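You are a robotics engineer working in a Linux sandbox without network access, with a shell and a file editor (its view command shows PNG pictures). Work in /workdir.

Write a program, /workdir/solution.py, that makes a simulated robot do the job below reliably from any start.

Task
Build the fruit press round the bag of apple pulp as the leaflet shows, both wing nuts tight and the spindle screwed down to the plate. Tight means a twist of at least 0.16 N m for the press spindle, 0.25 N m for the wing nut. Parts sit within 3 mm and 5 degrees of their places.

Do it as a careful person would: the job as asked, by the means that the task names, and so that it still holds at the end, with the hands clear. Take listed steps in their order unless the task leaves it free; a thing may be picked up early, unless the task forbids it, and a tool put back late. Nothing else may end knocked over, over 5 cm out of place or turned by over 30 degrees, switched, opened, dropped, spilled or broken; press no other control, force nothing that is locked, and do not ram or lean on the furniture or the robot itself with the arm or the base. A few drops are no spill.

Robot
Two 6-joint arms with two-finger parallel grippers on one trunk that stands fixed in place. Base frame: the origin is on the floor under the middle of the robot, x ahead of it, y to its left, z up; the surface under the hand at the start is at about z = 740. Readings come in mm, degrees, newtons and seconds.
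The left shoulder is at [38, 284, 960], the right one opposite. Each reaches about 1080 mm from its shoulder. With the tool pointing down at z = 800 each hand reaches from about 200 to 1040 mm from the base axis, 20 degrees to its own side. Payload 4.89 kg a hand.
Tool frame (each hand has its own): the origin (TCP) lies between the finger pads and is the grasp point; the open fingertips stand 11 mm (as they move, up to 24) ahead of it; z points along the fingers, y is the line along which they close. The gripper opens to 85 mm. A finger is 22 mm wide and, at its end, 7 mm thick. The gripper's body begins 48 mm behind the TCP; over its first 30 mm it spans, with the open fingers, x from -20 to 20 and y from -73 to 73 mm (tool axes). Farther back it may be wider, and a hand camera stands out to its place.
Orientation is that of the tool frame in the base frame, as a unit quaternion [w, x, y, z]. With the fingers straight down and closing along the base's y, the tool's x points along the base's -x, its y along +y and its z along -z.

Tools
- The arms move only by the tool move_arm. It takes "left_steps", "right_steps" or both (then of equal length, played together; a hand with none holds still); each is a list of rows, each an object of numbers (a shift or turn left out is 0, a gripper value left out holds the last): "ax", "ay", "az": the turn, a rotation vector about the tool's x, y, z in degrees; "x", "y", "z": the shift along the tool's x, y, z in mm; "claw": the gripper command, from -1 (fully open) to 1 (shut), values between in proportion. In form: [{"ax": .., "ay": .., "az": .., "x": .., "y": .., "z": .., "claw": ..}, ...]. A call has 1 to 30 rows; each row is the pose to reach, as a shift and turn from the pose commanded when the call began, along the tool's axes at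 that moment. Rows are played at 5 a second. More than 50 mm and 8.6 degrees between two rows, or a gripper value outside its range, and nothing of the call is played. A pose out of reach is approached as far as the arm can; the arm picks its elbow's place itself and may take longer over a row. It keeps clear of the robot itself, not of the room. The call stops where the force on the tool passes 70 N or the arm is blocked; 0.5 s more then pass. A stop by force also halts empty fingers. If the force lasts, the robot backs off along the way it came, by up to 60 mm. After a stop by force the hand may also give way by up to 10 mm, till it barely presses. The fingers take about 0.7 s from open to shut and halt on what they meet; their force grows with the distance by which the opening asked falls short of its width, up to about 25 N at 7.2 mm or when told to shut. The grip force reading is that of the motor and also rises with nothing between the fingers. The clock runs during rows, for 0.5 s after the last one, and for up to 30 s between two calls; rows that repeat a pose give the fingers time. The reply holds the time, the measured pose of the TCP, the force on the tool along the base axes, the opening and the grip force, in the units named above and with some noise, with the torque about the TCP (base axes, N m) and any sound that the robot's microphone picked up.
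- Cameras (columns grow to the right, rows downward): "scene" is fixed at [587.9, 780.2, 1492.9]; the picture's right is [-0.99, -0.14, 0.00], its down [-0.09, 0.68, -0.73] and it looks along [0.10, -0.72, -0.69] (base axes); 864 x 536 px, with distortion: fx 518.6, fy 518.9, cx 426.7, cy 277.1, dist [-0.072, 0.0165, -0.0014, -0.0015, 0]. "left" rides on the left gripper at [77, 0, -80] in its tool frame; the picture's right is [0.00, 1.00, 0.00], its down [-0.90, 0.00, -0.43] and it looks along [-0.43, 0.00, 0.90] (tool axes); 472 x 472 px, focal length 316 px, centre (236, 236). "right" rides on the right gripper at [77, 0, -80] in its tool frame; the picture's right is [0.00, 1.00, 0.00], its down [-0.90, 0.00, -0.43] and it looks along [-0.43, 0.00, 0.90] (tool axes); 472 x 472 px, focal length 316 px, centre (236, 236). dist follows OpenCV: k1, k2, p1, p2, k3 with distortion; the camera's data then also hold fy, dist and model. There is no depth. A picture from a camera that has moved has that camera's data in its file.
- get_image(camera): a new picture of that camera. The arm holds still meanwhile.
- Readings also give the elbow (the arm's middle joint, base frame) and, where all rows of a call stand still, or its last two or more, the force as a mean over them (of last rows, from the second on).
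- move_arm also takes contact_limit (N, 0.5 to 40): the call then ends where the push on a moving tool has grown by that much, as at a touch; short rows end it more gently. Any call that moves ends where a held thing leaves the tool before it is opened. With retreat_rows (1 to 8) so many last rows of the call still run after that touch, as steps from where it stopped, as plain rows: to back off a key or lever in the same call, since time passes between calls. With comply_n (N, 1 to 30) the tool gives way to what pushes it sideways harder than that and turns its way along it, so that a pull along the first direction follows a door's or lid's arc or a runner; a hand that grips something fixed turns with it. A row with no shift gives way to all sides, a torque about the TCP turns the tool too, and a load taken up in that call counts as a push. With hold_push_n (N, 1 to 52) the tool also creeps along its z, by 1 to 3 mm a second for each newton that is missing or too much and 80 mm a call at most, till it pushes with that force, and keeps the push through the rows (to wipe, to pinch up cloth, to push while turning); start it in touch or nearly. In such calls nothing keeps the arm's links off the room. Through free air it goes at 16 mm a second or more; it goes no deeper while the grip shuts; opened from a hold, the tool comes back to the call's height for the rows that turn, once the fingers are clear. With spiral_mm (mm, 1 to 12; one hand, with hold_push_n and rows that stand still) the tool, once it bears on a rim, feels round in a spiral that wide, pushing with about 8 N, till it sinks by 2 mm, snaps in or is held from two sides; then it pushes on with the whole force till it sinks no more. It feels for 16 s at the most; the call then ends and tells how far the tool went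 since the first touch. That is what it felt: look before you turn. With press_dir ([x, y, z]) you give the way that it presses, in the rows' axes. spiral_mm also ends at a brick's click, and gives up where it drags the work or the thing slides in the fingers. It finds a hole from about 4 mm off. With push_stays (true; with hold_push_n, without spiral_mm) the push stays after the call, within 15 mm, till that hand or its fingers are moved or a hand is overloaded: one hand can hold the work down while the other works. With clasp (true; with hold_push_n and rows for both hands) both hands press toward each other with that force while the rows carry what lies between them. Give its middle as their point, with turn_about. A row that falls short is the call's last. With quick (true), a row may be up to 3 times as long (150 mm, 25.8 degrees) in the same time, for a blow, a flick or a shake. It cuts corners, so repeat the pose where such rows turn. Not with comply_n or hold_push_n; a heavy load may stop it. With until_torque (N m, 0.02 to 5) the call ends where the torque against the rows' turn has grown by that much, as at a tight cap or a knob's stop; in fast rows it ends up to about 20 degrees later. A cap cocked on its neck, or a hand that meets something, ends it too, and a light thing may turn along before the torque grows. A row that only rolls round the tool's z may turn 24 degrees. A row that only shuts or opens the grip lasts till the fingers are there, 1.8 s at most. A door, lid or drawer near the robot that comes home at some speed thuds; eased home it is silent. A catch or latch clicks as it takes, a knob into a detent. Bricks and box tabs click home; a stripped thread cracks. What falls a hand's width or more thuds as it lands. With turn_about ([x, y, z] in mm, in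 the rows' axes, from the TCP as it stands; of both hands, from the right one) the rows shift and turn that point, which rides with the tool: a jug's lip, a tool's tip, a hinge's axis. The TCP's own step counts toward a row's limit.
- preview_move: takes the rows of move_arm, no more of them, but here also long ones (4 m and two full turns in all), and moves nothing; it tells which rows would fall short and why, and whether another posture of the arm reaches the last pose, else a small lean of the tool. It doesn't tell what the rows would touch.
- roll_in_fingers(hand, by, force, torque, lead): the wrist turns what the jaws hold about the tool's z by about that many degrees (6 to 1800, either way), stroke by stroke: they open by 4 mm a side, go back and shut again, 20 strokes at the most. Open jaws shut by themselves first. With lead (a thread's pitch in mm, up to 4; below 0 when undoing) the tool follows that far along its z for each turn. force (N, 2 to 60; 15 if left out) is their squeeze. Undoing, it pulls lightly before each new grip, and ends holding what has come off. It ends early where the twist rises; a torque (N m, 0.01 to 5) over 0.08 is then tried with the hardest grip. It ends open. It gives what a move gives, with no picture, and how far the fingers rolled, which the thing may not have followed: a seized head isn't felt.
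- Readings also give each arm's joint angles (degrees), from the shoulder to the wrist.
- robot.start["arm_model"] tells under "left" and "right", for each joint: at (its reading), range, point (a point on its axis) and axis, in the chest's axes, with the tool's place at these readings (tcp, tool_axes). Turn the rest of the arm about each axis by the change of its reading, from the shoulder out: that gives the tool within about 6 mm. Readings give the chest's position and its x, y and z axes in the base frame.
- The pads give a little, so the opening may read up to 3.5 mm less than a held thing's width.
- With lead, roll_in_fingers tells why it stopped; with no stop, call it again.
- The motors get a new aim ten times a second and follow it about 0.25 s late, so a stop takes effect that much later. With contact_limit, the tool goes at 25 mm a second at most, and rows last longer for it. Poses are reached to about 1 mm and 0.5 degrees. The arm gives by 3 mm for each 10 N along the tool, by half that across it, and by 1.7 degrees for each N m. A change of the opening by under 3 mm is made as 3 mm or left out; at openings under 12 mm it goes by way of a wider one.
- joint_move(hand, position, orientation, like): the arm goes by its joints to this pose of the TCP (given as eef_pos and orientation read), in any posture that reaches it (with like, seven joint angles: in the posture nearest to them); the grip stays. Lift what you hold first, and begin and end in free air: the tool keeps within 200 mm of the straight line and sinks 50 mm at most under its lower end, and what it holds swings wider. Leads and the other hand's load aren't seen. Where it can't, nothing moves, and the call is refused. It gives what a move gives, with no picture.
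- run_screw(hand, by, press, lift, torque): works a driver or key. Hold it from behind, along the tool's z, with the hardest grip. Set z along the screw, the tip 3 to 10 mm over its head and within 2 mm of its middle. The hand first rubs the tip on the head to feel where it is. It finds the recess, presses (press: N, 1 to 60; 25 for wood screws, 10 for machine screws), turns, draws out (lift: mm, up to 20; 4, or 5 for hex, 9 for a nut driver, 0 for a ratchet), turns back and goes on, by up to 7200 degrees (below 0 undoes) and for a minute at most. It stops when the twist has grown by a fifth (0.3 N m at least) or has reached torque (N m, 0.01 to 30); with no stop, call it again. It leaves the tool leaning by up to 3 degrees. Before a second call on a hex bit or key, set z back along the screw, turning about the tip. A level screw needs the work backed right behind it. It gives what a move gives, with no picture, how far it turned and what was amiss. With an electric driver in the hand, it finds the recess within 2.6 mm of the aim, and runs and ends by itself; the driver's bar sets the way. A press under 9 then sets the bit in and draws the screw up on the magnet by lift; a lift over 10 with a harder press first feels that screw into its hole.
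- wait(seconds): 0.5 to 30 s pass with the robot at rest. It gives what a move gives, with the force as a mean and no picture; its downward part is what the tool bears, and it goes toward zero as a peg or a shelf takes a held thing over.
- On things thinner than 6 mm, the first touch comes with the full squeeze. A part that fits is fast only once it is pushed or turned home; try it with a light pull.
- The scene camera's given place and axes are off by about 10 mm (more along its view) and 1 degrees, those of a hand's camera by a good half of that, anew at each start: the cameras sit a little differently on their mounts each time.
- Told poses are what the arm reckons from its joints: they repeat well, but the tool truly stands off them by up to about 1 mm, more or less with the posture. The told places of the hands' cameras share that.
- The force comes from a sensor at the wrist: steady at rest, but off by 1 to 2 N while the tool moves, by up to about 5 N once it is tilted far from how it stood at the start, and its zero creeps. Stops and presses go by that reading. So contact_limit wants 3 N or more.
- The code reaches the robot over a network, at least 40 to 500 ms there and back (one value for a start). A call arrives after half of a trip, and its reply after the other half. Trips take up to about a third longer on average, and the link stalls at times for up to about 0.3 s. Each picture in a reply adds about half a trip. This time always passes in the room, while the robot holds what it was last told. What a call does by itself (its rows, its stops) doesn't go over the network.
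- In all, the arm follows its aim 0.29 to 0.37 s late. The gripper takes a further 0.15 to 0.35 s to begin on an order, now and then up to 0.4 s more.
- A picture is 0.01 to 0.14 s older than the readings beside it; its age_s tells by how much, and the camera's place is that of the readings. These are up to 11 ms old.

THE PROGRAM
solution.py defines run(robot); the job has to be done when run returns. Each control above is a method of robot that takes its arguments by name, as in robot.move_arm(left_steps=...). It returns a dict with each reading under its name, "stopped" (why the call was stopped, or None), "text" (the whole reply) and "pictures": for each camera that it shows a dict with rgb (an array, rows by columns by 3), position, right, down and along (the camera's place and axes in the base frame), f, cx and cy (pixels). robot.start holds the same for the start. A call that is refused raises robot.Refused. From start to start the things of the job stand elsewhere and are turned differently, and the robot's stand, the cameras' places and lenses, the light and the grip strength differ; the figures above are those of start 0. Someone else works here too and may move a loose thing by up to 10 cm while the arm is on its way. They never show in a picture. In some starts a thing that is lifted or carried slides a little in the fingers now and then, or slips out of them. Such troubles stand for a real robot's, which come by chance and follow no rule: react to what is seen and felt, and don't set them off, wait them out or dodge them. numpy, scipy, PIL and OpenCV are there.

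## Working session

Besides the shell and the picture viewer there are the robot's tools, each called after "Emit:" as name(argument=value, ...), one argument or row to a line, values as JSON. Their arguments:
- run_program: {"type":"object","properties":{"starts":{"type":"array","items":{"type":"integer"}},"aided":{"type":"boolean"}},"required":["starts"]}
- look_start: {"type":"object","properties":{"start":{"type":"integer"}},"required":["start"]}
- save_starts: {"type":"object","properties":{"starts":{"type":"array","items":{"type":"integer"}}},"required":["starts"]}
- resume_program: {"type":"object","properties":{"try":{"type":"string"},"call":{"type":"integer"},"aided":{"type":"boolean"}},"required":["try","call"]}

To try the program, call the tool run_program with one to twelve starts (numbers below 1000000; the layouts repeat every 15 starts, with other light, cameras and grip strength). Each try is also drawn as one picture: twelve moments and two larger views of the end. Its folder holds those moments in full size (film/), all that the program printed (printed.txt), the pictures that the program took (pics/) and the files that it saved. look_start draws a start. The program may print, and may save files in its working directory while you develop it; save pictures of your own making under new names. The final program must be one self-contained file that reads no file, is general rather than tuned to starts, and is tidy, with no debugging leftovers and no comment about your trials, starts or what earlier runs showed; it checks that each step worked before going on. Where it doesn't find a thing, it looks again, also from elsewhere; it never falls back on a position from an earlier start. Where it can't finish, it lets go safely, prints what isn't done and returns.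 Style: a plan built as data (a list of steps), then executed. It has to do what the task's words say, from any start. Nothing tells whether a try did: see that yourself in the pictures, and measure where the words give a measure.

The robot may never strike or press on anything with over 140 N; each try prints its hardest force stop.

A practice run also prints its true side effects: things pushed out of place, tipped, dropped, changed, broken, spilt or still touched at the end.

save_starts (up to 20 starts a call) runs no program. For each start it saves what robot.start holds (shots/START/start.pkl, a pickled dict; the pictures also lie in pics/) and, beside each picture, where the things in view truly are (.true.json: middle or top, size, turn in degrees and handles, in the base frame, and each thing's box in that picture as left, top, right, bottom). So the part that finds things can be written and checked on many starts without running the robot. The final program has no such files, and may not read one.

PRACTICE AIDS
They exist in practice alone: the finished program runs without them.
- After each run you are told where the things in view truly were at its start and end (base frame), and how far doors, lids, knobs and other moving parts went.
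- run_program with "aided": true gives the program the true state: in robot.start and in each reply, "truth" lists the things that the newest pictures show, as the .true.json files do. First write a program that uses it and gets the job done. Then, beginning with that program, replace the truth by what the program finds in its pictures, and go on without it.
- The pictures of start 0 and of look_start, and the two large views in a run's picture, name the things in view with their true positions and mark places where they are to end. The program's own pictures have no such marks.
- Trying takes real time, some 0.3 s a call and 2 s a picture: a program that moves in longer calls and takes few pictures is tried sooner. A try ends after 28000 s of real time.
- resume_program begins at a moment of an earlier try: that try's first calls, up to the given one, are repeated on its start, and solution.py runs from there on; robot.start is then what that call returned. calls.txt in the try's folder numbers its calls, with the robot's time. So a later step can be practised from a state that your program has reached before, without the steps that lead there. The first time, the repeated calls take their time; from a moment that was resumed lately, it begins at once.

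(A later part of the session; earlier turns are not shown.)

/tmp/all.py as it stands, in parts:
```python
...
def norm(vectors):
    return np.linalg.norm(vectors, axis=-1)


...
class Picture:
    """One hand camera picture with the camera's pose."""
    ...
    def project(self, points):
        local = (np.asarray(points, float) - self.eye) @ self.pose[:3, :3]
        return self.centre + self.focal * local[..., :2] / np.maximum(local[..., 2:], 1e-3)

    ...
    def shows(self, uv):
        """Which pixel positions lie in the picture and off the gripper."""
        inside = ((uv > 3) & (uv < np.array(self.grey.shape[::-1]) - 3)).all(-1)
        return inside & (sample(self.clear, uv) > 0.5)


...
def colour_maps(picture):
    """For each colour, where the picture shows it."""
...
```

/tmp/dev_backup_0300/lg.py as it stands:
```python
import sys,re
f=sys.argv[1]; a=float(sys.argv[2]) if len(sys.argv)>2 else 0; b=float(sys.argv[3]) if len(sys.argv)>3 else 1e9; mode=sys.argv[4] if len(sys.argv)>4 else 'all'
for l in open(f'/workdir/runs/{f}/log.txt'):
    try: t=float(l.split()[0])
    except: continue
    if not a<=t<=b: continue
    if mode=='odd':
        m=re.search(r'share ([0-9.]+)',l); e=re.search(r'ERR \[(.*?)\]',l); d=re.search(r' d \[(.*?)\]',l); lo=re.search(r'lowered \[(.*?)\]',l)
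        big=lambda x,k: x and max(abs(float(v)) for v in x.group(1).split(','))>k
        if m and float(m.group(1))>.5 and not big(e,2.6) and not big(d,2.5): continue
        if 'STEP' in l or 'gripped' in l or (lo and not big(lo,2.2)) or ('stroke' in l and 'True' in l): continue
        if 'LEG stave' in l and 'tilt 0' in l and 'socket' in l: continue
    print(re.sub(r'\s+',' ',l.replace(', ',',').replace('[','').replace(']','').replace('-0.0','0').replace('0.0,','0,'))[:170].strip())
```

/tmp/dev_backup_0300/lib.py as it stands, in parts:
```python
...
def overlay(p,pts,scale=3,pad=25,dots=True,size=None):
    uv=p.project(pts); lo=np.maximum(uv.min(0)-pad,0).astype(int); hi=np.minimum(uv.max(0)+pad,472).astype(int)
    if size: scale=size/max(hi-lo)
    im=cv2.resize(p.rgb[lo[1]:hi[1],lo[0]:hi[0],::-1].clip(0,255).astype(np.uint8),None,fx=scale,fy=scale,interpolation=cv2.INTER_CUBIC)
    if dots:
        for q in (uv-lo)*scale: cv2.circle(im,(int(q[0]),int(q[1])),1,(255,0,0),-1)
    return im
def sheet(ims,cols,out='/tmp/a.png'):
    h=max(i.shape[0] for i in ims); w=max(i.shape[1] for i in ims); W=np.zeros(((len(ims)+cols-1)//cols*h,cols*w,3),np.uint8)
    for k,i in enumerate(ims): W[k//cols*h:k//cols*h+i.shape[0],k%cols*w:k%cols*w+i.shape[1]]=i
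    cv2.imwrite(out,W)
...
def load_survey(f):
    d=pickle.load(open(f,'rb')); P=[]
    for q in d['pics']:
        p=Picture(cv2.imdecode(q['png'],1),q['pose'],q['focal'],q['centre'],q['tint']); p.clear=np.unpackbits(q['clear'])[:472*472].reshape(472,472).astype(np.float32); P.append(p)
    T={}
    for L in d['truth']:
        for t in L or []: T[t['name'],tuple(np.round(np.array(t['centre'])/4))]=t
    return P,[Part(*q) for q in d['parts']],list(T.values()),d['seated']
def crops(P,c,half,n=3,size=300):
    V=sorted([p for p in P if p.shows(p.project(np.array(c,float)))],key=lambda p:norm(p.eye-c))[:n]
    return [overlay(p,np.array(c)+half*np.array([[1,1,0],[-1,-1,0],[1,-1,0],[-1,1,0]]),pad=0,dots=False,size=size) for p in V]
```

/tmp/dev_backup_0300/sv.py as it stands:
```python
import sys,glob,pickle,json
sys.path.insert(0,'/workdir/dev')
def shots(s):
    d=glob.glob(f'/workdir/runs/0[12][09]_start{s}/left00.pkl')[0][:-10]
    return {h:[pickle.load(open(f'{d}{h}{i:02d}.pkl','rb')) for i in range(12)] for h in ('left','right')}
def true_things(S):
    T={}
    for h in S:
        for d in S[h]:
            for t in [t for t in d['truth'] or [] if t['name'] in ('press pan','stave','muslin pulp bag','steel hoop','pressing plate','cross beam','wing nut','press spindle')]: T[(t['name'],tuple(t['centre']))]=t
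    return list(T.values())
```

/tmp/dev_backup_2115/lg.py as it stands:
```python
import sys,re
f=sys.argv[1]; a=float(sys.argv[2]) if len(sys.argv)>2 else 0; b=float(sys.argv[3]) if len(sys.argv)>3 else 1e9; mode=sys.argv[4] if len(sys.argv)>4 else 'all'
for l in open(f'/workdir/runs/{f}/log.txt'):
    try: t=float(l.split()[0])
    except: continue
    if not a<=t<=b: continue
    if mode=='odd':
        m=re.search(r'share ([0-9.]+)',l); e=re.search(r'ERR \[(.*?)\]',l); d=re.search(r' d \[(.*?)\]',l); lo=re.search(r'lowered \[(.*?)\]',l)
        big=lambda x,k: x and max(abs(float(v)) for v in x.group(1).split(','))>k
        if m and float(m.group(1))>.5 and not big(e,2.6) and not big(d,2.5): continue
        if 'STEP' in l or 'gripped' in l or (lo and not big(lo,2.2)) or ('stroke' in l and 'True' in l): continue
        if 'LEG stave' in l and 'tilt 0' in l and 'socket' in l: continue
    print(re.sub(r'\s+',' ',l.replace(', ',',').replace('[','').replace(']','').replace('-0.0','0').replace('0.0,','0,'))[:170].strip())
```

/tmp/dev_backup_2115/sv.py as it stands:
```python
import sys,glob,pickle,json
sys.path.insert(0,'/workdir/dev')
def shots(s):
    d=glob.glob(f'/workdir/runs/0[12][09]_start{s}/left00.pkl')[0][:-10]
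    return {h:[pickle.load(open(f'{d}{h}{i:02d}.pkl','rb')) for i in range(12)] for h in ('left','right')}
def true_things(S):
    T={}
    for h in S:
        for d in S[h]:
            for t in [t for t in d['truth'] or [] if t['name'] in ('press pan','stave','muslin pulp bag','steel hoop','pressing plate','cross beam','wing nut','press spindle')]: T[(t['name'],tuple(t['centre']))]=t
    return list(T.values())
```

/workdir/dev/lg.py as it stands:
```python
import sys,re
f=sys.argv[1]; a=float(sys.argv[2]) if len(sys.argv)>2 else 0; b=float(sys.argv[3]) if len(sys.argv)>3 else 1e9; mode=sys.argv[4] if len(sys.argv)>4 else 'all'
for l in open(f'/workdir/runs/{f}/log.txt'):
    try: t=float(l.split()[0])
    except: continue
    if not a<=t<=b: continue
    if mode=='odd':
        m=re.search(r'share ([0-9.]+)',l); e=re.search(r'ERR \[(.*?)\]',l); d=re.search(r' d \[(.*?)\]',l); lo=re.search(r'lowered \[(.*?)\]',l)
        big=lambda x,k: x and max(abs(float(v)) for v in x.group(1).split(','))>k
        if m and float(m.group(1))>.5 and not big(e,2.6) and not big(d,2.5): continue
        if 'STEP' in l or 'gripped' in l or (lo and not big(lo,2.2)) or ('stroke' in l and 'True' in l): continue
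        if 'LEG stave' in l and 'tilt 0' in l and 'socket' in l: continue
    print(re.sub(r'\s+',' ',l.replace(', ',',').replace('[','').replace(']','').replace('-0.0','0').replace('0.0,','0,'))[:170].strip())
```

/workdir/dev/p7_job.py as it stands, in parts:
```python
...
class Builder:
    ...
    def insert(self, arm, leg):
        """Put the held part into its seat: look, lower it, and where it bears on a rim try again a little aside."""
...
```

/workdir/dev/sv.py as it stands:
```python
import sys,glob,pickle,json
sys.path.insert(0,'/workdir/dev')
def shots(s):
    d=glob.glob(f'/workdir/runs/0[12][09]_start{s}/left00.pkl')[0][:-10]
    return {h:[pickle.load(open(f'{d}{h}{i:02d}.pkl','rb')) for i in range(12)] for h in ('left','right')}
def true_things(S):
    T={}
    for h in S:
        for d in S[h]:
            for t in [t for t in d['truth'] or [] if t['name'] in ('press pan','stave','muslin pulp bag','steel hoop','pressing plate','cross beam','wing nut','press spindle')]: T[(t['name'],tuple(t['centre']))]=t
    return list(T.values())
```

```bash
cd /workdir/dev; cat p4_see.py
```

```text
# ---------------------------------------------------------------- finding the parts

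@dataclass(eq=False)
class Part:
    kind: str
    pose: np.ndarray


def marks_of(kind, eye):
    """The edges of a part that a camera at the eye can expect to see, in the part's frame."""
    edges = pan_edges(eye) if kind == "pan" else Edges()
    for solid in SHAPES[kind][{"pan": 5, "spindle": 2}.get(kind, 0):]:
        solid.outline(eye, edges)
    if kind == "spindle":
        edges.ring([0, 0, 97.5], 8, 24, ANY)
        edges.ring([0, 0, 95.3], 9.9, 24, ANY)
        for side in unit(np.cross(Z, eye)) * [[-1], [1]]:
            edges.line(5.7 * side + 40 * Z, 5.7 * side + 76 * Z, 6, side, ANY)
    if kind == "beam":
        for side in (-1, 1):
            edges.ring([side * POST, 0, 15], 4.75, 10, ANY)
    if kind == "bag":
        round_about, oval = heading(np.arange(0, 360, 8)), np.array([37.3, 28.8, 1])
        cord = round_about * oval + BAG_CORD * Z
        facing = (unit(round_about / oval) * unit(eye - cord)).sum(1) > 0.35
        for side in (-Z, Z):
            edges.add(cord + 0.8 * side, unit(np.cross(Z, round_about) * oval), side, WARM, facing)
    return edges


def model_of(group, others=(), frame=None):
    """The edges of parts that move as one, less those that they or the others hide.

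    They are given in `frame`, or else in the frame of the first part.
    """
    frame = group[0].pose if frame is None else frame
    near = [other for other in others if other not in group and norm(other.pose[:3, 3] - frame[:3, 3]) < 260]
    places = {part: inverse(frame) @ part.pose for part in [*group, *near]}

    def model(eye):
        edges = Edges()
        for part in group:
            place = places[part]
            marks = marks_of(part.kind, carry(inverse(place), eye))
            shown = np.arange(len(marks.points))
            for other, other_place in places.items():
                slack = -0.5 if other not in group else 1.5 if other.kind == "pan" else 0.4
                points, lens = carry(inverse(other_place) @ place, marks.points), carry(inverse(other_place), eye)
                for solid in SHAPES[other.kind]:
                    shown = shown[~solid.hides(lens, points[shown], slack)]
            edges.add(carry(place, marks.points[shown]), marks.along[shown] @ place[:3, :3].T, marks.out[shown] @ place[:3, :3].T, marks.kind[shown])
        return edges
    return model


def mask_gripper(picture, mount, opening):
    """Mark the pixels that the fingers cover."""
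    onboard = Picture(picture.rgb, mount, picture.focal, picture.centre)
    for solid in finger_solids(round(opening)):
        cv2.fillConvexPoly(picture.clear, cv2.convexHull(onboard.project(solid.corners).clip(-3000, 3000).astype(np.int32)), 0)
    picture.clear[-32:] = 0


def table_tint(pictures):
    """The table's red and blue against its green in one camera, as logarithms."""
    pixels = np.log(np.vstack([picture.rgb[:300:4, ::4].reshape(-1, 3) for picture in pictures]) + 4)
    tints = pixels[:, [0, 2]] - pixels[:, 1:2]
    return np.median(tints[(tints < -0.08).all(1)], 0)


def colour_maps(picture):
    """For each colour, where the picture shows it."""
    pixels = np.log(cv2.GaussianBlur(picture.rgb, (0, 0), 0.6) + 4)
    red, blue = np.moveaxis(pixels[..., [0, 2]] - pixels[..., 1:2] - picture.tint, 2, 0)
    green = (red < 0.12) & (abs(blue) < 0.12)
    light = pixels.mean(2) - np.median(pixels[..., 1][green] if green.sum() > 500 else pixels[..., 1])
    return {"green": green, "not green": ~green, "white": (red > 0.1) & (red < 0.34) & (blue > 0.08) & (light > -0.25),
            "wood": (red > 0.18) & (red < 0.56) & (blue < 0.04) & (blue > -0.4) & (light > -0.6) & ((blue < -0.1) | (light > -0.3)),
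            "orange": (red > 0.6) | ((red > 0.45) & (blue > -0.06) & (light > -0.3)),
            "brown": (red > 0.28) & (red < 0.65) & (blue > -0.1) & (light < -0.3)}


CELL, CORNER, CELLS = 1.5, np.array([540.0, -750.0]), (440, 1120)


def lying(height, middle, tilt=90.0, roll=0.0):
    """The pose of a part on its side: the point of its axis at `middle` lies this high over the origin."""
    return shift(z=height) @ turn(X * tilt) @ turn(Z * roll) @ shift(z=-middle)


@dataclass
class Look:
    """How a kind of part may lie, and the colours of level cuts through it there."""
    kind: str
    rest: np.ndarray
    period: float
    cuts: tuple
    freedom: tuple = LEVEL
    spins: tuple = (0,)     # turns that the cuts do not tell apart


LOOKS = [Look("pan", np.eye(4), 360, ((48, "orange"),)),
         Look("hoop", np.eye(4), 0, ((15.5, "white"),), LEVEL_ROUND),
         Look("plate", np.eye(4), 0, ((12.5, "wood"), (42.5, "white")), LEVEL_ROUND),
         Look("bag", shift(z=3), 180, ((60, "wood"),), (5, 5, 3, 0, 0, 10)),
         Look("beam", np.eye(4), 180, ((14.5, "orange"),)),
         Look("spindle", shift(z=6), 180, ((94, "brown"), (102.5, "white"))),
         Look("stave", np.eye(4), 180, ((91.5, "wood"), (75, "wood"), (2, "wood")), (5, 5, 5, 0, 0, 10)),
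         Look("stave", shift(z=8), 180, ((99.5, "wood"), (85, "wood"), (30, "wood")), (5, 5, 5, 0, 0, 10)),
         Look("nut", np.eye(4), 180, ((11.5, "white"), (19.5, "white"))),
         Look("stave", lying(5, 46), 180, ((9.5, "wood"),), (5, 5, 5, 5, 20, 10)),
         Look("stave", lying(15, 46, roll=90), 180, ((29, "wood"), (15, "wood")), (5, 5, 3, 2, 0, 10)),
         Look("nut", lying(7.5, 10, 98), 360, ((7.5, "white"),), (5, 5, 1, 2, 10, 20)),
         Look("spindle", lying(8, 48.5, 87), 360, ((9, "not green"),), (5, 5, 2, 1, 3, 10)),
         Look("bag", lying(28.5, 33), 180, ((40, "wood"),), (5, 5, 1, 1, 1, 20), (0, 90, 180, 270))]
SEATED_HOOP = Look("hoop", shift(z=129), 0, ((144.5, "white"),))
COUNTS = {"stave": 8, "nut": 2}
COLOURS = {"pan": {"orange"}, "beam": {"orange"}, "hoop": {"white"}, "nut": {"white"}, "bag": {"wood"}, "stave": {"wood"},
           "plate": {"wood", "white"}, "spindle": {"brown", "white"}}


class Survey:
    """What a set of pictures from above says about level cuts through the work table."""

    def __init__(self, pictures):
        self.pictures = pictures
        self.colours = [colour_maps(picture) for picture in pictures]
        pixels = np.stack(np.meshgrid(*[np.arange(n) + 0.5 for n in pictures[0].grey.shape[::-1]]), -1)
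        self.weights = [np.float32(np.clip((-picture.rays(pixels)[..., 2] - 0.55) / 0.25, 0, 1) * picture.clear) for picture in pictures]
        self.green = self.cut(0, "green")
        _, labels, stats, _ = cv2.connectedComponentsWithStats(cv2.erode(np.uint8(self.green > 0.6), np.ones((3, 3))))
        self.table = np.zeros(CELLS, np.uint8)
        cv2.fillConvexPoly(self.table, cv2.convexHull(cv2.findNonZero(np.uint8(labels == 1 + stats[1:, 4].argmax()))), 1)

    def cut(self, height, colour):
        """For each cell at this height over the table, the share of the pictures that show the colour there."""
        total = np.zeros((*CELLS, 2), np.float32)
        for picture, colours, weight in zip(self.pictures, self.colours, self.weights):
            frame = np.stack([Y * CELL, X * CELL, np.r_[CORNER, TABLE + height] - picture.eye], 1)
            lens = np.array([[picture.focal, 0, picture.centre[0] - 0.5], [0, picture.focal, picture.centre[1] - 0.5], Z])
            total += cv2.warpPerspective(np.dstack([colours[colour] * weight, weight]), lens @ picture.pose[:3, :3].T @ frame,
                                         CELLS[::-1], flags=cv2.INTER_LINEAR | cv2.WARP_INVERSE_MAP)
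        return total[..., 0] / np.maximum(total[..., 1], 0.6)

    def guesses(self, look, count):
        """Frames on the table at which the cuts agree best with the look, each with its score."""
        solids = SHAPES[look.kind]
        radius = max(norm(carry(look.rest, solid.corners)[:, :2]).max() for solid in solids)
        span = np.arange(-int(radius / CELL) - 7, int(radius / CELL) + 8) * CELL
        best, best_yaw = np.zeros((2, *CELLS), np.float32)
        stencils = []
        for height, colour in look.cuts:
            cells = carry(inverse(look.rest), np.stack(np.meshgrid(span, span, [height], indexing="ij"), -1)[:, :, 0])
            inside = np.float32(np.any([solid.holds(cells, 0.3) for solid in solids], 0))
            around = cv2.dilate(inside, disc(5)) - cv2.dilate(inside, disc(1))
            stencils.append((self.cut(height, colour), inside / inside.sum() - around / around.sum()))
        for yaw in np.arange(0, look.period or 1, min(15, 260 / radius)):
            spin = cv2.getRotationMatrix2D((len(span) // 2,) * 2, yaw, 1)
            score = np.mean([cv2.filter2D(cut, -1, cv2.warpAffine(stencil, spin, stencil.shape)) for cut, stencil in stencils], 0)
            best_yaw[score > best] = yaw
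            best = np.maximum(best, score)
        best *= self.table
        rows, columns = np.nonzero((best == cv2.dilate(best, disc(6))) & (best > 0.15))
        peaks = sorted(zip(best[rows, columns], rows, columns), reverse=True)[:count]
        return [(score, stand(*(CORNER + CELL * np.array([i, j])), TABLE, best_yaw[i, j])) for score, i, j in peaks]

    def views_of(self, pose, count=6):
        """The pictures that show a place from nearest."""
        place = pose[:3, 3]
        showing = [picture for picture in self.pictures if picture.shows(picture.project(place))]
        return sorted(showing, key=lambda picture: norm(picture.eye - place))[:count]

    def fitted(self, part, frame, freedom, known):
        """Move a part onto its edges in the pictures; tells the share of them that was found."""
        views = self.views_of(frame)
        for reaches in ((6, 4, 3), (3, 2, 1.5)):
            pose, share = fit_edges(views, model_of([part], known, frame), frame, freedom, reaches)
            part.pose, frame = pose @ inverse(frame) @ part.pose, pose
        return share

    def find(self, kind, count, known):
        """Up to `count` parts of this kind that are not among the known ones."""
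        found = []
        for look in (look for look in LOOKS if look.kind == kind):
            for (score, frame), spin in itertools.product(self.guesses(look, 2 * COUNTS.get(kind, 1) + 3), look.spins):
                part = Part(kind, frame @ turn(Z * spin) @ look.rest)
                if score > 0.2 and not any(overlap(part, other) > 0.5 or other.kind == "pan" and rises_through(part, other) for other in known):
                    share = self.fitted(part, frame, look.freedom, known)
                    if share > 0.4 and score * share > 0.16:
                        found.append((share + 0.5 * score, part))
        parts = []
        for _, part in sorted(found, key=lambda entry: -entry[0]):
            if len(parts) < count and not any(overlap(part, other) > 0.15 for other in parts + known):
                parts.append(part)
        return parts

    def find_press(self, press):
        """The pose of a partly built press: near where it was, or else where the hoop on it or the pan shows now."""
        before, model, options = press[0].pose, model_of(press), []
        yaw = yaw_of(before)

        def guesses():
            yield before
            if any(part.kind == "hoop" for part in press):
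                for (_, guess), spin in itertools.product(self.guesses(SEATED_HOOP, 1), (0, 8, -8, 16, -16, 24, -24)):
                    yield stand(*guess[:3, 3], yaw + spin)
            for _, guess in self.guesses(LOOKS[0], 5):
                yield stand(*guess[:3, 3], yaw + wrap(yaw_of(guess) - yaw, 180))

        for guess in guesses():
            options.append(fit_edges(self.views_of(guess), model, guess, LEVEL, (8, 6, 4, 3, 2, 1.5)))
            if options[-1][1] > 0.45:
                break
        return max(options, key=lambda option: option[1])[0]

    def find_near(self, seat, known):
        """A part that lies in this place, or a little over or beside it; or None."""
        views, best, best_share = self.views_of(seat.pose), None, 0.4
        model = model_of([seat], known)
        for offset in [(0, 0, z) for z in (0, 8, 16, 24)] + [(*heading(angle)[:2] * 7, z) for angle in range(0, 360, 60) for z in (0, 20)]:
            pose, share = fit_edges(views, model, seat.pose @ shift(*offset), (5, 5, 5, 4, 4, 8), (6, 4, 3, 2, 1.5))
            if share > best_share + 0.05:
                best, best_share = Part(seat.kind, pose), share
            if best_share > 0.7:
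                break
        return best

    def mark_strays(self, kind, known):
        """Add the colour "stray": a colour of this kind where no known part accounts for it; where one may hide it, it counts in part."""
        for picture, colours in zip(self.pictures, self.colours):
            hidden, explained = silhouette(picture, known), silhouette(picture, [part for part in known if COLOURS[kind] & COLOURS[part.kind]])
            stray = np.any([colours[name] for name in COLOURS[kind]], 0) & ~explained
            colours["stray"] = np.float32(np.maximum(stray, 0.35 * (hidden & ~colours["green"])))

    def search(self, kind, known, fixtures):
        """A part that rests anyhow on the table, the known parts or the fixtures; or None.

        Its shape is fitted into the stray colour first, and then to the edges.
        """
        self.mark_strays(kind, known)
        low = height_map(known)
        high = np.maximum(low, fixtures)
        ceiling, best, level = cv2.dilate(high, np.ones((41, 41))) + 30, *np.zeros((2, *CELLS), np.float32)
        for height in range(6, 210, 12):
            cut = cv2.GaussianBlur(self.cut(height, "stray"), (0, 0), 2) * ((low < height) & (height < ceiling)) - 0.2 * (fixtures > 0)
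            level[cut > best + 0.02] = height
            best = np.maximum(best, cut)
        best *= cv2.erode(self.table, disc(3)) * (cv2.dilate(fixtures, np.ones((61, 61))) < 45)
        found = []
        for _ in range(10):
            i, j = np.unravel_index(best.argmax(), CELLS)
            if best[i, j] < 0.5:
                break
            cv2.circle(best, (int(j), int(i)), 30, 0, -1)
            seed = np.r_[CORNER + CELL * np.array([i, j]), TABLE + level[i, j]]
            anyhow = self.shape_at(kind, seed, low, high)
            level_poses = [self.shape_at(kind, seed, low, high, look.rest) for look in LOOKS if look.kind == kind]
            for pose in level_poses + [anyhow @ turn(Z * roll) for roll in (0, 30, -30, 90)]:
                part = Part(kind, pose)
                share = self.fitted(part, middle_of(part), (5, 5, 5, 10, 10, 10), known)
                if carry(part.pose, skin_of(kind, 5))[:, 2].min() > TABLE - 5 and not any(overlap(part, other) > 0.15 for other in known):
                    found.append((share, part))
            if any(share > 0.7 for share, _ in found):
                break
        share, part = max(found, key=lambda entry: entry[0], default=(0, None))
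        return part if share > 0.55 else None

    def shape_at(self, kind, seed, low, high, rest=None):
        """The pose near a point in which a part, borne at a height between two maps, is most covered by the stray colour.

        It is bred from random poses: from all, or from those that differ from `rest` by a level turn.
        """
        random, count, axes = np.random.default_rng(0), 2400 if rest is None else 480, np.ones(3) if rest is None else Z
        middle = skin_of(kind, 4).mean(0)
        points = random.choice(skin_of(kind, 4), 90) - middle
        views = [(picture, cv2.GaussianBlur(self.colours[self.pictures.index(picture)]["stray"], (0, 0), 1.2)) for picture in self.views_of(shift(*seed))]
        turns = Rotation.random(count, random_state=0)
        if rest is not None:
            turns = Rotation.from_rotvec(np.outer(random.uniform(0, 2 * np.pi, count), Z)) * Rotation.from_matrix(rest[:3, :3])
        places = seed - turns.apply(0.8 * random.choice(points, count))
        for spread in np.geomspace(8, 0.7, 9):
            clouds = places[:, None] + points @ turns.as_matrix().transpose(0, 2, 1)
            rise = np.clip(0, *[(TABLE + heights[cells_of(clouds)] - clouds[..., 2]).max(1) + slack for heights, slack in ((low, -2), (high, 0))])
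            scores = np.mean([sample(stray, picture.project(clouds + rise[:, None, None] * Z)).mean(1) for picture, stray in views], 0)
            parents = np.tile(np.argsort(-scores)[:count // 12], 12)
            jitter = random.normal(0, spread, (2, count, 3)) * (np.arange(count) >= count // 12)[:, None]
            places = (places + rise[:, None] * Z)[parents] + 0.6 * jitter[0]
            turns = Rotation.from_rotvec(jitter[1] * axes / norm(points).max()) * turns[parents]
        return shift(*places[0]) @ turn(turns[0].as_rotvec(degrees=True)) @ shift(*-middle)

    def clutter(self, parts):
        """Heights over the table of what is neither bare table nor one of the parts."""
        unknown = np.uint8(self.green < 0.15) & self.table
        for part in parts:
            if part.kind != "spindle" or lean_of(part.pose) > 20:
                unknown[cv2.dilate(np.uint8(height_map([part]) > 0), disc(8 if part.kind == "pan" else 3)) > 0] = 0
        unknown = np.uint8(ndimage.binary_fill_holes(cv2.morphologyEx(unknown, cv2.MORPH_OPEN, disc(3))))
        count, labels, stats, _ = cv2.connectedComponentsWithStats(unknown)
        white, depth = self.cut(15, "white"), cv2.distanceTransform(unknown, cv2.DIST_L2, 3) * CELL
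        heights = np.zeros(CELLS, np.float32)
        for label in range(1, count):
            cells, area = labels == label, stats[label, 4] * CELL ** 2
            if area > 30000 or stats[label, 1] + stats[label, 3] > CELLS[0] - 10:
                heights[cells] = np.minimum(25 + 1.5 * depth[cells], 300)
            else:
                heights[cells] = 23 if area > 14000 or white[cells].mean() > 0.4 else 41
        return heights


def disc(radius):
    return cv2.getStructuringElement(cv2.MORPH_ELLIPSE, (2 * radius + 1,) * 2)


@functools.lru_cache(maxsize=None)
def skin_of(kind, step):
    return np.vstack([solid.skin(step) for solid in SHAPES[kind]])


def middle_of(part):
    """A level frame in the middle of a part."""
    return shift(*carry(part.pose, skin_of(part.kind, 5)).mean(0))


def silhouette(picture, parts):
    """The pixels that the parts cover."""
    covered = np.zeros(picture.grey.shape, np.uint8)
    for part in parts:
        uv = picture.project(carry(part.pose, skin_of(part.kind, 2))).astype(int)
        uv = uv[((uv >= 0) & (uv < covered.shape[::-1])).all(1)]
        covered[uv[:, 1], uv[:, 0]] = 1
    return cv2.dilate(covered, disc(3)) > 0


def overlap(part, other):
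    """The share of a part's surface that lies inside another part."""
    if norm(part.pose[:3, 3] - other.pose[:3, 3]) > 250:
        return 0.0
    points = carry(inverse(other.pose) @ part.pose, skin_of(part.kind, 6))
    return float(np.any([solid.holds(points, 1.0) for solid in SHAPES[other.kind]], 0).mean())


def rises_through(part, pan):
    """Whether a part on the table would reach up through the floor of the pan."""
    points = carry(inverse(pan.pose) @ part.pose, skin_of(part.kind, 6))
    return bool(((norm(points[:, :2]) < PAN_RADIUS - 15) & (points[:, 2] > PAN_FLOOR)).any())


def cells_of(points):
    """Row and column of the map cells under these points."""
    index = np.round((points[..., :2] - CORNER) / CELL).astype(int)
    return index[..., 0].clip(0, CELLS[0] - 1), index[..., 1].clip(0, CELLS[1] - 1)


def height_map(parts):
    """The height of the parts over each cell of the table."""
    heights = np.zeros(CELLS, np.float32)
    for part in parts:
        points = carry(part.pose, skin_of(part.kind, 2))
        np.maximum.at(heights, cells_of(points), points[:, 2] - TABLE)
    return cv2.morphologyEx(heights, cv2.MORPH_CLOSE, np.ones((2, 2)))
```

```bash
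cd /workdir/dev; sed -n 1,75p p2_edges.py; ls ../runs/028_start43/looks/*survey* | head -5; ls ../runs/028_start43/ ../runs/028_start43/pics | head -20; du -sh ../runs; df -h /workdir | tail -1
```

```text
# ---------------------------------------------------------------- pictures and edge fitting

CAMERA_MOUNT = shift(77, 0, -80) @ turn(-Y * 25.5) @ turn(Z * 90)


def sample(image, uv):
    """Bilinear values of an image at pixel positions (the first pixel's middle is 0.5, 0.5)."""
    uv = np.clip(np.nan_to_num(np.asarray(uv, np.float32)), -50, 4000) - 0.5
    flat = uv.reshape(-1, 2)
    rows = -(-len(flat) // 512)
    grid = np.zeros((max(rows, 1) * 512, 2), np.float32)
    grid[:len(flat)] = flat
    values = cv2.remap(image, grid.reshape(-1, 512, 2), None, cv2.INTER_LINEAR, borderMode=cv2.BORDER_REPLICATE)
    return values.reshape(-1, *image.shape[2:])[:len(flat)].reshape(uv.shape[:-1] + image.shape[2:])


class Picture:
    """One hand camera picture with the camera's pose."""

    def __init__(self, rgb, pose, focal, centre, tint=None):
        self.rgb = np.asarray(rgb, np.float32)
        self.grey = self.rgb.mean(2)
        self.pose, self.focal, self.centre, self.tint = pose, focal, np.asarray(centre, float), tint
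        self.clear = np.ones(self.grey.shape, np.float32)

    @property
    def eye(self):
        return self.pose[:3, 3]

    def project(self, points):
        local = (np.asarray(points, float) - self.eye) @ self.pose[:3, :3]
        return self.centre + self.focal * local[..., :2] / np.maximum(local[..., 2:], 1e-3)

    def rays(self, uv):
        flat = (np.asarray(uv, float) - self.centre) / self.focal
        return unit(np.concatenate([flat, np.ones_like(flat[..., :1])], -1) @ self.pose[:3, :3].T)

    def shows(self, uv):
        """Which pixel positions lie in the picture and off the gripper."""
        inside = ((uv > 3) & (uv < np.array(self.grey.shape[::-1]) - 3)).all(-1)
        return inside & (sample(self.clear, uv) > 0.5)


ANY, BRIGHT, DARK, WARM, RIDGE = range(5)


class Edges:
    """Sample points on a model's edges: place, direction, the way out, and what the inner side looks like."""

    def __init__(self):
        self.points, self.along, self.out = np.zeros((3, 0, 3))
        self.kind = np.zeros(0, int)

    def add(self, points, along, out, kind, keep=True):
        points = np.atleast_2d(points)
        keep = np.broadcast_to(keep, len(points))
        self.points = np.vstack([self.points, points[keep]])
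        self.along = np.vstack([self.along, np.broadcast_to(along, points.shape)[keep]])
        self.out = np.vstack([self.out, np.broadcast_to(out, points.shape)[keep]])
        self.kind = np.r_[self.kind, np.broadcast_to(kind, len(points))[keep]]

    def line(self, a, b, count, out, kind):
        self.add(np.linspace(a, b, count), unit(np.subtract(b, a, dtype=float)), out, kind)

    def ring(self, centre, radius, count, kind, keep=None):
        """A level circle; `keep` picks points from their places and outward directions."""
        out = heading(np.arange(count) * 360.0 / count)
        points = np.asarray(centre, float) + radius * out
        self.add(points, np.cross(Z, out), out, kind, True if keep is None else keep(points, out))


def match_edges(picture, edges, pose, reach):
    """For each model point the nearest fitting picture edge: its pixel, the normal, and whether one was found."""
../runs/028_start43/looks/072_survey.pkl
../runs/028_start43/looks/1022_survey.pkl
../runs/028_start43/looks/102_survey.pkl
../runs/028_start43/looks/1046_survey.pkl
../runs/028_start43/looks/1070_survey.pkl
../runs/028_start43/:
calls.txt
film
film.png
log.txt
looks
pics
printed.txt
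solution.py
state

../runs/028_start43/pics:
000_left.json
000_left.png
000_right.json
000_right.png
000_scene.json
000_scene.png
004_left.json
004_left.png
5.9G	../runs
/dev/vda        252G  7.4G   74G  10% /
```

```bash
cd /workdir/dev; cat > /tmp/c1.py <<'E'
import sys; sys.path.insert(0,'/workdir/dev')
from lib import *
P,parts,T,ns=load_survey(sys.argv[1]); c=np.array(eval(sys.argv[2]),float); half=float(sys.argv[3])
print({tuple(np.round(p.tint,2)) for p in P})
V=sorted([p for p in P if p.shows(p.project(c))],key=lambda p:norm(p.eye-c))[:3]
ims=[];
COL={'green':(0,120,0),'white':(255,255,255),'wood':(80,180,230),'orange':(0,100,255),'brown':(20,40,90)}
for p in V:
    m=colour_maps(p); o=np.zeros_like(p.rgb)+(255,0,255)
    for k in ('green','white','wood','brown','orange'): o[m[k]]=COL[k][::-1]
    q=Picture(o,p.pose,p.focal,p.centre); box_=c+half*np.array([[1,1,0],[-1,-1,0],[1,-1,0],[-1,1,0]])
    ims+=[overlay(p,box_,pad=0,dots=False,size=330),overlay(q,box_,pad=0,dots=False,size=330)]
sheet(ims[0::2]+ims[1::2],3)
E
OMP_NUM_THREADS=1 python /tmp/c1.py ../runs/028_start43/looks/072_survey.pkl "(750,-300,760)" 150
```

```text
{(np.float32(-0.17), np.float32(-0.25)), (np.float32(-0.17), np.float32(-0.23))}
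```

View /tmp/a.png

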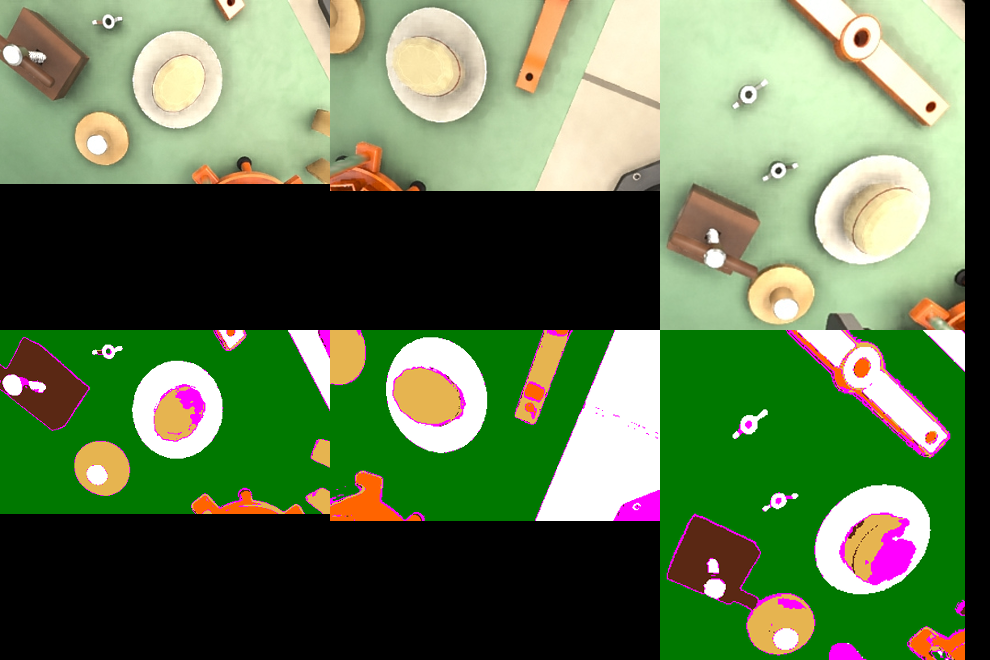

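```bash
cd /workdir/dev; cat > /tmp/c2.py <<'E'
import sys; sys.path.insert(0,'/workdir/dev')
from lib import *
ims=[]
for f,c,h in eval(sys.argv[1]):
    f=sorted(glob.glob(f'/workdir/runs/{f[0]}/looks/*_survey.pkl'),key=lambda f:int(os.path.basename(f).split('_')[0]))[f[1]]
    P,parts,T,ns=load_survey(f); ims+=(crops(P,c,h,4,300)+[np.zeros((10,10,3),np.uint8)]*4)[:4]
sheet(ims,4)
E
OMP_NUM_THREADS=1 python /tmp/c2.py "[(('028_start40',0),(796,464,767),80),(('028_start51',0),(846,-28,747),70),(('028_start51',0),(1065,85,752),60),(('028_start47',0),(815,-110,777),80)]"; python lg.py 028_start47 130 550 all | grep -v SURVEY | head -40;  python lg.py 028_start51 570 595; python lg.py 028_start51 985 1000
```

```text
131 pulled 14.9,-2.4,-0.2 0.39 15.7
135 #26 press pan share 0.67 d 4.2,4.9,-0.5 a 0,0,1.2
135 STEP put the bag in the pan call 60 cpu 51
135 LEG bag left tilt 12 w 57 814.8,-95.1,745.8 -> the bag in the pan
143 #27 part bag share 0.70 d -0.7,-1.4,-0.8 a 0,0.1,2.2
150 gripped 57.1 of 57 at 0.7,0.6,-0.1 F 1.6,-0.6,0.3
154 TEXT stopped in row 7 (left hand): the held thing left the tool; the commanded pose is now the measured one
154 TROUBLE the bag has left the fingers | send < play < move < travel < insert < carry_out < fit
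236 STEP put the bag in the pan call 118 cpu 96
236 LEG bag right tilt 24 w 74 796.8,-95.4,770.9 -> 855.0,25.0,740.0
276 #52 part bag share 0.61 d 0.7,-2.3,-0.2 a -0.1,0,-0.3
283 gripped 67.5 of 74 at 0.1,-0.7,-1.1 F 0.6,-0.1,0.4
286 TROUBLE the fingers did not get their hold | close_on < take < carry_out < fit
365 STEP put the bag in the pan call 175 cpu 136
365 LEG bag right tilt 25 w 74 792.4,-97.1,771.1 -> 855.0,25.0,740.0
406 #77 part bag share 0.66 d 0.4,-1.4,0.4 a 0,0,2.5
412 gripped 68.3 of 74 at 0.1,-0.5,-1.1 F 0.4,-0.3,0.6
415 TROUBLE the fingers did not get their hold | close_on < take < carry_out < fit
494 STEP put the bag in the pan call 232 cpu 172
494 LEG bag right tilt 26 w 74 788.5,-99.2,771.5 -> 855.0,25.0,740.0
535 #102 part bag share 0.62 d -1.0,1.3,-0.3 a 0,0,4.8
536 #103 part bag share 0.59 d -2.4,0.1,-1.1 a -0.1,0,7.6
538 #104 part bag share 0.48 d -0.9,-0.8,-0.5 a 0,0,4.2
546 gripped 71.7 of 74 at -0.3,-0.4,-0.9 F 0.1,0.6,1.8
548 TROUBLE the bag has left the fingers | send < play < line < take < carry_out < fit
570 TEXT the right tool went since the first touch: 0.1,-2.0,-4.3
570 TEXT stopped in row 3 (right hand): it sank and bears again,or is held from two sides; the commanded pose is now the measured one
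570 felt -0.1,-1.9,-4.2 F -0.8,-0.9,4.2
573 #73 part beam share 0.87 d 0.2,-0.6,-0.1 a 0.3,0.3,0.3
573 accept? 0.2,-0.6 -0.1 0.37 0.27
573 STEP put wing nut 1 on its post call 288 cpu 63
573 LEG nut right tilt 0 w 16.5 781.8,-376.1,740.0 -> wing nut 1 on its post
580 #74 part nut share 0.88 d -0.2,-0.1,0.1 a 0,0,0.4
585 gripped 16.8 of 16.5 at 0,0.3,0.3 F -0.1,-0.2,-0.2
592 TEXT stopped in row 25 (right hand): the held thing left the tool; the commanded pose is now the measured one
592 TROUBLE the nut has left the fingers | send < play < move < travel < insert < carry_out < fit
991 #107 part nut share 0.61 d -0.6,0.7,0.5 a 0,0,17.3
991 tight at -7.04
991 STEP put wing nut 2 on its post call 500 cpu 131
991 TROUBLE no nut is to be had | fit
998 MOVE FAILED True 9.8 0.93 None 669.8,-690.1,1059.8 660,-690,1060.0 0,-0.6,-0.4 52.1
998 TROUBLE the right arm did not get where it was sent | move < travel < pictures_from_above < survey < recover
```

View /tmp/a.png

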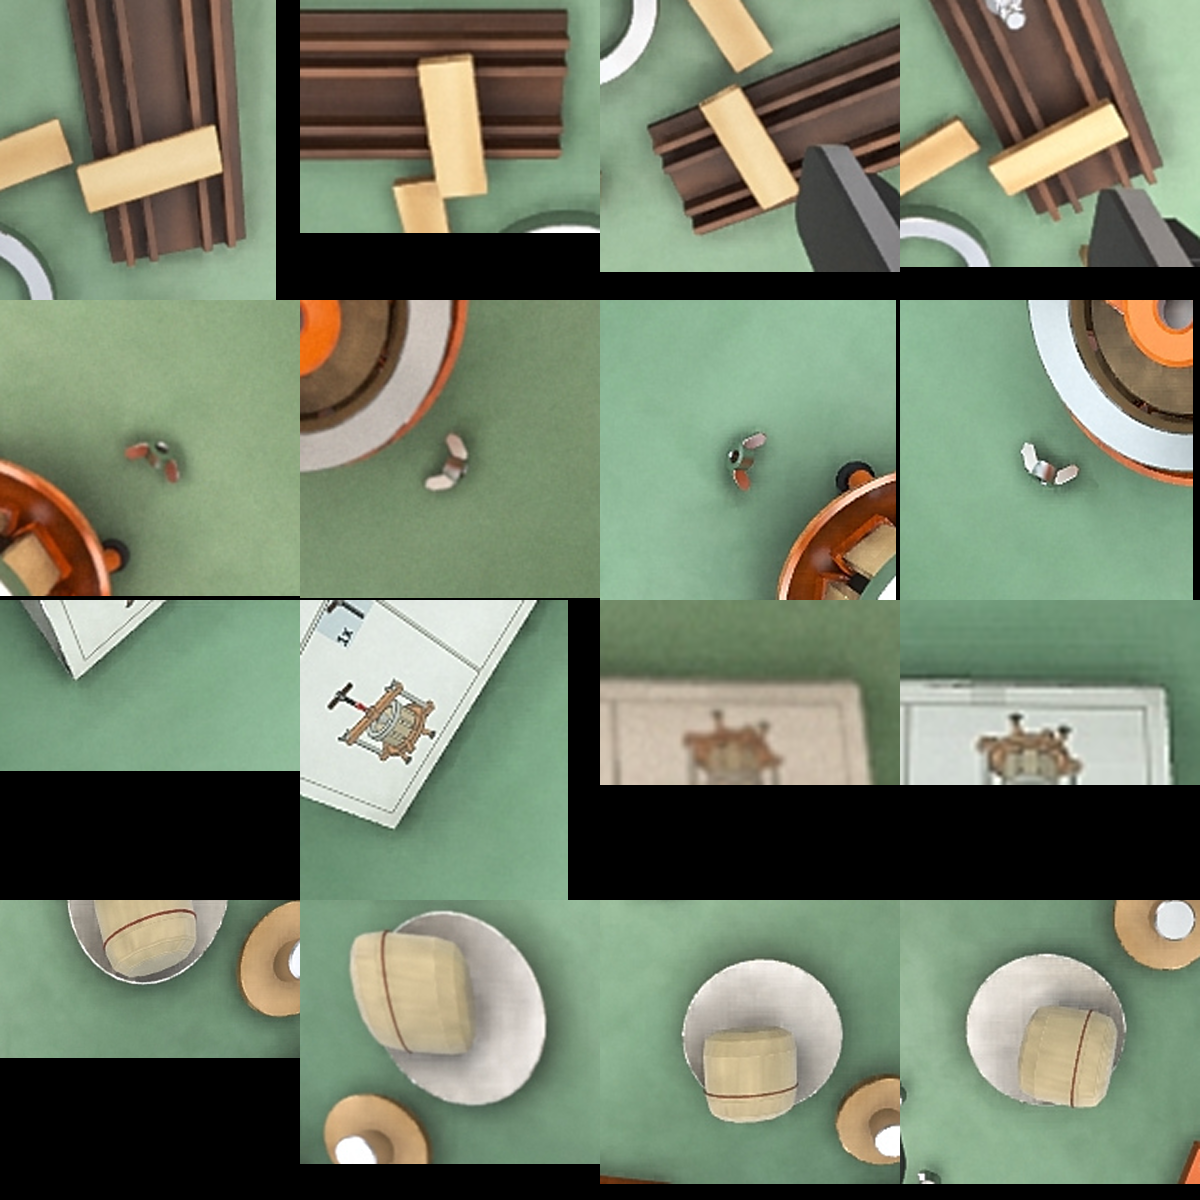

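```bash
cd /workdir/dev; ls ../runs | cut -c1-3 | uniq -c | tail -12; ls ../runs/028_start45/pics | head -70 | tr '\n' ' '; ls ../runs/028_start45/pics | wc -l; cat ../runs/028_start45/pics/004_left.json; cat sv.py; cat x_vis.py | head -20; ls ../runs/02[3-8]*/looks/*_survey.pkl | cut -d/ -f3 | uniq -c | tr '\n' ' '; sed -n 75,206p p2_edges.py
```

```text
      1 017
      1 018
      8 019
      7 020
      4 021
      1 022
     12 023
     12 024
      1 025
     12 026
     12 027
     12 028
000_left.json 000_left.png 000_right.json 000_right.png 000_scene.json 000_scene.png 004_left.json 004_left.png 006_left.json 006_left.png 009_left.json 009_left.png 011_left.json 011_left.png 014_left.json 014_left.png 016_left.json 016_left.png 019_left.json 019_left.png 021_left.json 021_left.png 024_left.json 024_left.png 026_left.json 026_left.png 029_left.json 029_left.png 031_left.json 031_left.png 035_right.json 035_right.png 038_right.json 038_right.png 040_right.json 040_right.png 043_right.json 043_right.png 045_right.json 045_right.png 048_right.json 048_right.png 050_right.json 050_right.png 053_right.json 053_right.png 055_right.json 055_right.png 058_right.json 058_right.png 060_right.json 060_right.png 063_right.json 063_right.png 067_left.json 067_left.png 076_left.json 076_left.png 080_right.json 080_right.png 087_right.json 087_right.png 091_right.json 091_right.png 098_right.json 098_right.png 102_left.json 102_left.png 109_left.json 109_left.png 204
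{"position": [575.9, 691.4, 1133.2], "right": [0.0047, 1.0, -0.0008], "down": [0.8639, -0.0037, 0.5036], "along": [0.5036, -0.003, -0.8639], "f": 316.3, "cx": 236.0, "cy": 236.0, "age_s": 0.065}import sys,glob,pickle,json
sys.path.insert(0,'/workdir/dev')
def shots(s):
    d=glob.glob(f'/workdir/runs/0[12][09]_start{s}/left00.pkl')[0][:-10]
    return {h:[pickle.load(open(f'{d}{h}{i:02d}.pkl','rb')) for i in range(12)] for h in ('left','right')}
def true_things(S):
    T={}
    for h in S:
        for d in S[h]:
            for t in [t for t in d['truth'] or [] if t['name'] in ('press pan','stave','muslin pulp bag','steel hoop','pressing plate','cross beam','wing nut','press spindle')]: T[(t['name'],tuple(t['centre']))]=t
    return list(T.values())
def told(d):
    T=np.eye(4); R=np.stack([d['right'],d['down'],d['along']],1); U,_,V=np.linalg.svd(R); T[:3,:3]=U@V; T[:3,3]=d['position']; return T
def pic(d,mount): return Picture(d['rgb'],told(d)@inverse(CAMERA_MOUNT)@mount,d['f'],(d['cx'],d['cy']))
def e6(mount):
    D=inverse(CAMERA_MOUNT)@mount; return np.r_[D[:3,3],rotvec(D)]
      3 023_start16      10 023_start17       1 023_start18       3 023_start19       2 023_start20       3 023_start21      10 023_start23       4 023_start24       4 023_start25      11 023_start26       3 023_start27      10 024_start13       6 024_start16       1 024_start18       5 024_start19       9 024_start21       1 024_start22       8 024_start23      11 024_start27       2 024_start5       1 024_start9       1 026_start25       2 026_start26       2 027_start31       1 027_start34       6 027_start37      19 027_start38       9 028_start40       1 028_start41       2 028_start42      46 028_start43       1 028_start44       1 028_start46       5 028_start47       8 028_start51     """For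 each model point the nearest fitting picture edge: its pixel, the normal, and whether one was found."""
    points = carry(pose, edges.points)
    uv = picture.project(points)
    along = unit(picture.project(points + 0.1 * edges.along @ pose[:3, :3].T) - uv)
    normal = np.stack([-along[:, 1], along[:, 0]], 1)
    outward = ((picture.project(points + 0.1 * edges.out @ pose[:3, :3].T) - uv) * normal).sum(1)
    normal *= np.where(outward < 0, -1, 1)[:, None]
    steps = np.arange(-reach - 3.5, reach + 3.51, 0.25)
    across = uv[:, None] + normal[:, None] * steps[:, None]
    profile = np.mean([sample(picture.rgb, across + along[:, None] * k) for k in (-1, 0, 1)], 0)
    slope = ndimage.gaussian_filter1d(profile, 3, axis=1, order=1) * 4
    crest = ndimage.gaussian_filter1d(profile[..., :2].mean(2), 4, axis=1, order=2) * -16
    answers = [norm(slope) / np.sqrt(3), -slope.mean(2), slope.mean(2), slope[..., 1] - slope[..., 0], crest]
    answer = np.choose(edges.kind[:, None], answers)
    peak = np.zeros(answer.shape, bool)
    peak[:, 1:-1] = (answer[:, 1:-1] >= answer[:, :-2]) & (answer[:, 1:-1] > answer[:, 2:]) & (answer[:, 1:-1] > 2.5)
    merit = np.where(peak & (abs(steps) <= reach), np.sqrt(abs(answer)) * np.exp(-0.5 * (steps / reach) ** 2), 0)
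    best, row = np.clip(merit.argmax(1), 1, len(steps) - 2), np.arange(len(uv))
    before, at, after = answer[row, best - 1], answer[row, best], answer[row, best + 1]
    offset = steps[best] + 0.25 * np.clip(0.5 * (before - after) / np.minimum(before - 2 * at + after, -1e-6), -1, 1)
    shown = picture.shows(uv) & picture.shows(uv + 2 * normal) & picture.shows(uv - 2 * normal)
    return uv + normal * offset[:, None], normal, shown & (merit.max(1) > 0), shown


LEVEL = (5.0, 5.0, 0.0, 0.0, 0.0, 10.0)
LEVEL_ROUND = (5.0, 5.0, 0.0, 0.0, 0.0, 0.0)


def nudge(pose, change):
    return pose @ shift(*change[:3]) @ turn(change[3:])


def fit_edges(pictures, model, pose, freedom=LEVEL, reaches=(4, 3, 2, 1.5)):
    """Move a model till its edges lie on the pictures' edges.

    `model` gives the edges for an eye in the model's frame; `freedom` is how far each of the six
    coordinates may be expected to be off. Returns the pose and the share of the edges that was found.
    """
    freedom = np.array(freedom, float)
    free = np.flatnonzero(freedom)
    change = np.zeros(6)
    share = 0.0
    for reach in reaches:
        here = nudge(pose, change)
        found, shown = [], 0
        for picture in pictures:
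            edges = model(carry(inverse(here), picture.eye))
            if len(edges.points):
                uv, normal, hit, seen = match_edges(picture, edges, here, reach)
                found.append((picture, edges.points[hit], uv[hit], normal[hit]))
                shown += seen.sum()
        if sum(len(entry[1]) for entry in found) < 8:
            return here, 0.0

        def misses(values):
            moved = nudge(pose, values)
            return np.concatenate([((p.project(carry(moved, points)) - uv) * normal).sum(1) for p, points, uv, normal in found])

        for _ in range(4):
            miss = misses(change)
            slopes = np.stack([(misses(change + 0.01 * np.eye(6)[k]) - miss) / 0.01 for k in free], 1)
            weight = 1 / (1 + (miss / (0.25 * reach)) ** 2)
            stiffness = slopes.T @ (slopes * weight[:, None]) + np.diag(1 / freedom[free] ** 2)
            change[free] -= np.linalg.solve(stiffness, slopes.T @ (miss * weight) + change[free] / freedom[free] ** 2)
        share = float((abs(misses(change)) < 0.8).sum() / max(shown, 1))
    return nudge(pose, change), share


def fits_better(picture, edges, pose, rival):
    """By how much a pose fits a picture better than its rival, judged by those edges alone that tell the two apart."""
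    shares = []
    for one, other in ((pose, rival), (rival, pose)):
        uv, normal, hit, shown = match_edges(picture, edges, one, 1.5)
        here, there = picture.project(carry(one, edges.points)), picture.project(carry(other, edges.points))
        telling = shown & (abs(((there - here) * normal).sum(1)) > 2.5)
        shares.append((telling & hit & (abs(((uv - here) * normal).sum(1)) < 1)).sum() / (telling.sum() + 4))
    return shares[0] - shares[1]


def pad_edges(_eye):
    """The edges of the two open finger pads in the tool frame."""
    edges = Edges()
    for side in (-1, 1):
        face = side * 42.6
        edges.line([-11, face, -24.2], [-11, face, 4], 24, -side * Y, DARK)
        edges.line([-5, face, 11], [7, face, 11], 8, Z, DARK)
        edges.line([11, face + side * 1.37, -24.2], [11, face + side * 1.37, 6], 20, side * Y, DARK)
        edges.line([11, face + side * 6.52, -24.2], [11, face + side * 6.52, -8], 12, -side * Y, DARK)
        edges.line([-11, face + side * 0.4, -26.24], [-11, face + side * 1.2, -26.24], 2, -Z, DARK)
    return edges


def find_mount(shots):
    """The camera's true pose on the tool, from where the open pads stand in its pictures."""
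    picture = Picture(np.median([shot["rgb"] for shot in shots], 0), CAMERA_MOUNT, shots[0]["f"], (shots[0]["cx"], shots[0]["cy"]))
    span = 36
    grey = np.pad(cv2.GaussianBlur(np.minimum(picture.grey, 110), (0, 0), 1.2), 2 * span, mode="edge")
    edges = pad_edges(None)
    guesses = []
    for depth, roll in itertools.product(range(-16, 17, 2), (-1.2, 0, 1.2)):
        picture.pose = nudge(CAMERA_MOUNT, [0, 0, depth, 0, 0, roll])
        uv = picture.project(edges.points)
        out = unit(picture.project(edges.points + 0.1 * edges.out) - uv)
        score = 0
        for sign in (1, -1):
            for u, v in np.round(uv + 2.5 * sign * out + span).astype(int):
                score = score + sign * grey[v:v + 2 * span + 1, u:u + 2 * span + 1]
        down, right = np.array(np.unravel_index(score.argmax(), score.shape)) - span
        guesses.append((score.max(), [-0.32 * right, -0.32 * down, depth, 0, 0, roll]))
    picture.pose = nudge(CAMERA_MOUNT, max(guesses)[1])
    tool, share = fit_edges([picture], pad_edges, np.eye(4), (8, 8, 8, 3, 3, 3), (5, 4, 3, 2, 1.5, 1.2))
    return inverse(tool) @ picture.pose, share


SOCKET_RADIUS, SOCKET_TOP, PAN_FLOOR, PAN_RADIUS = 53.0, 65.1, 50.0, 85.3


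def socket_pose(pan, number):
    """Where a stave's foot stands in this socket: x along its width, y across it."""
    return pan @ turn(Z * (22.5 + 45 * number)) @ shift(SOCKET_RADIUS, 0, PAN_FLOOR) @ turn(Z * 90)


def pan_edges(eye):
    edges = Edges()
    for number in range(8):
        mouth = socket_pose(np.eye(4), number) @ shift(z=SOCKET_TOP - PAN_FLOOR)
        for side in (-1, 1):
            edges.line(*carry(mouth, [[-12.5, side * 6.5, 0], [12.5, side * 6.5, 0]]), 6, mouth[:3, 1], RIDGE)
            edges.line(*carry(mouth, [[side * 16.6, -2.3, 0], [side * 16.6, 2.3, 0]]), 2, mouth[:3, 0], RIDGE)
    edges.ring([0, 0, 61.5], PAN_RADIUS, 72, WARM,
               lambda points, out: (((points - eye) * out).sum(1) > 0) & (abs(out[:, 1]) > 0.24) & (out[:, 1] > -0.97))
    return edges
```

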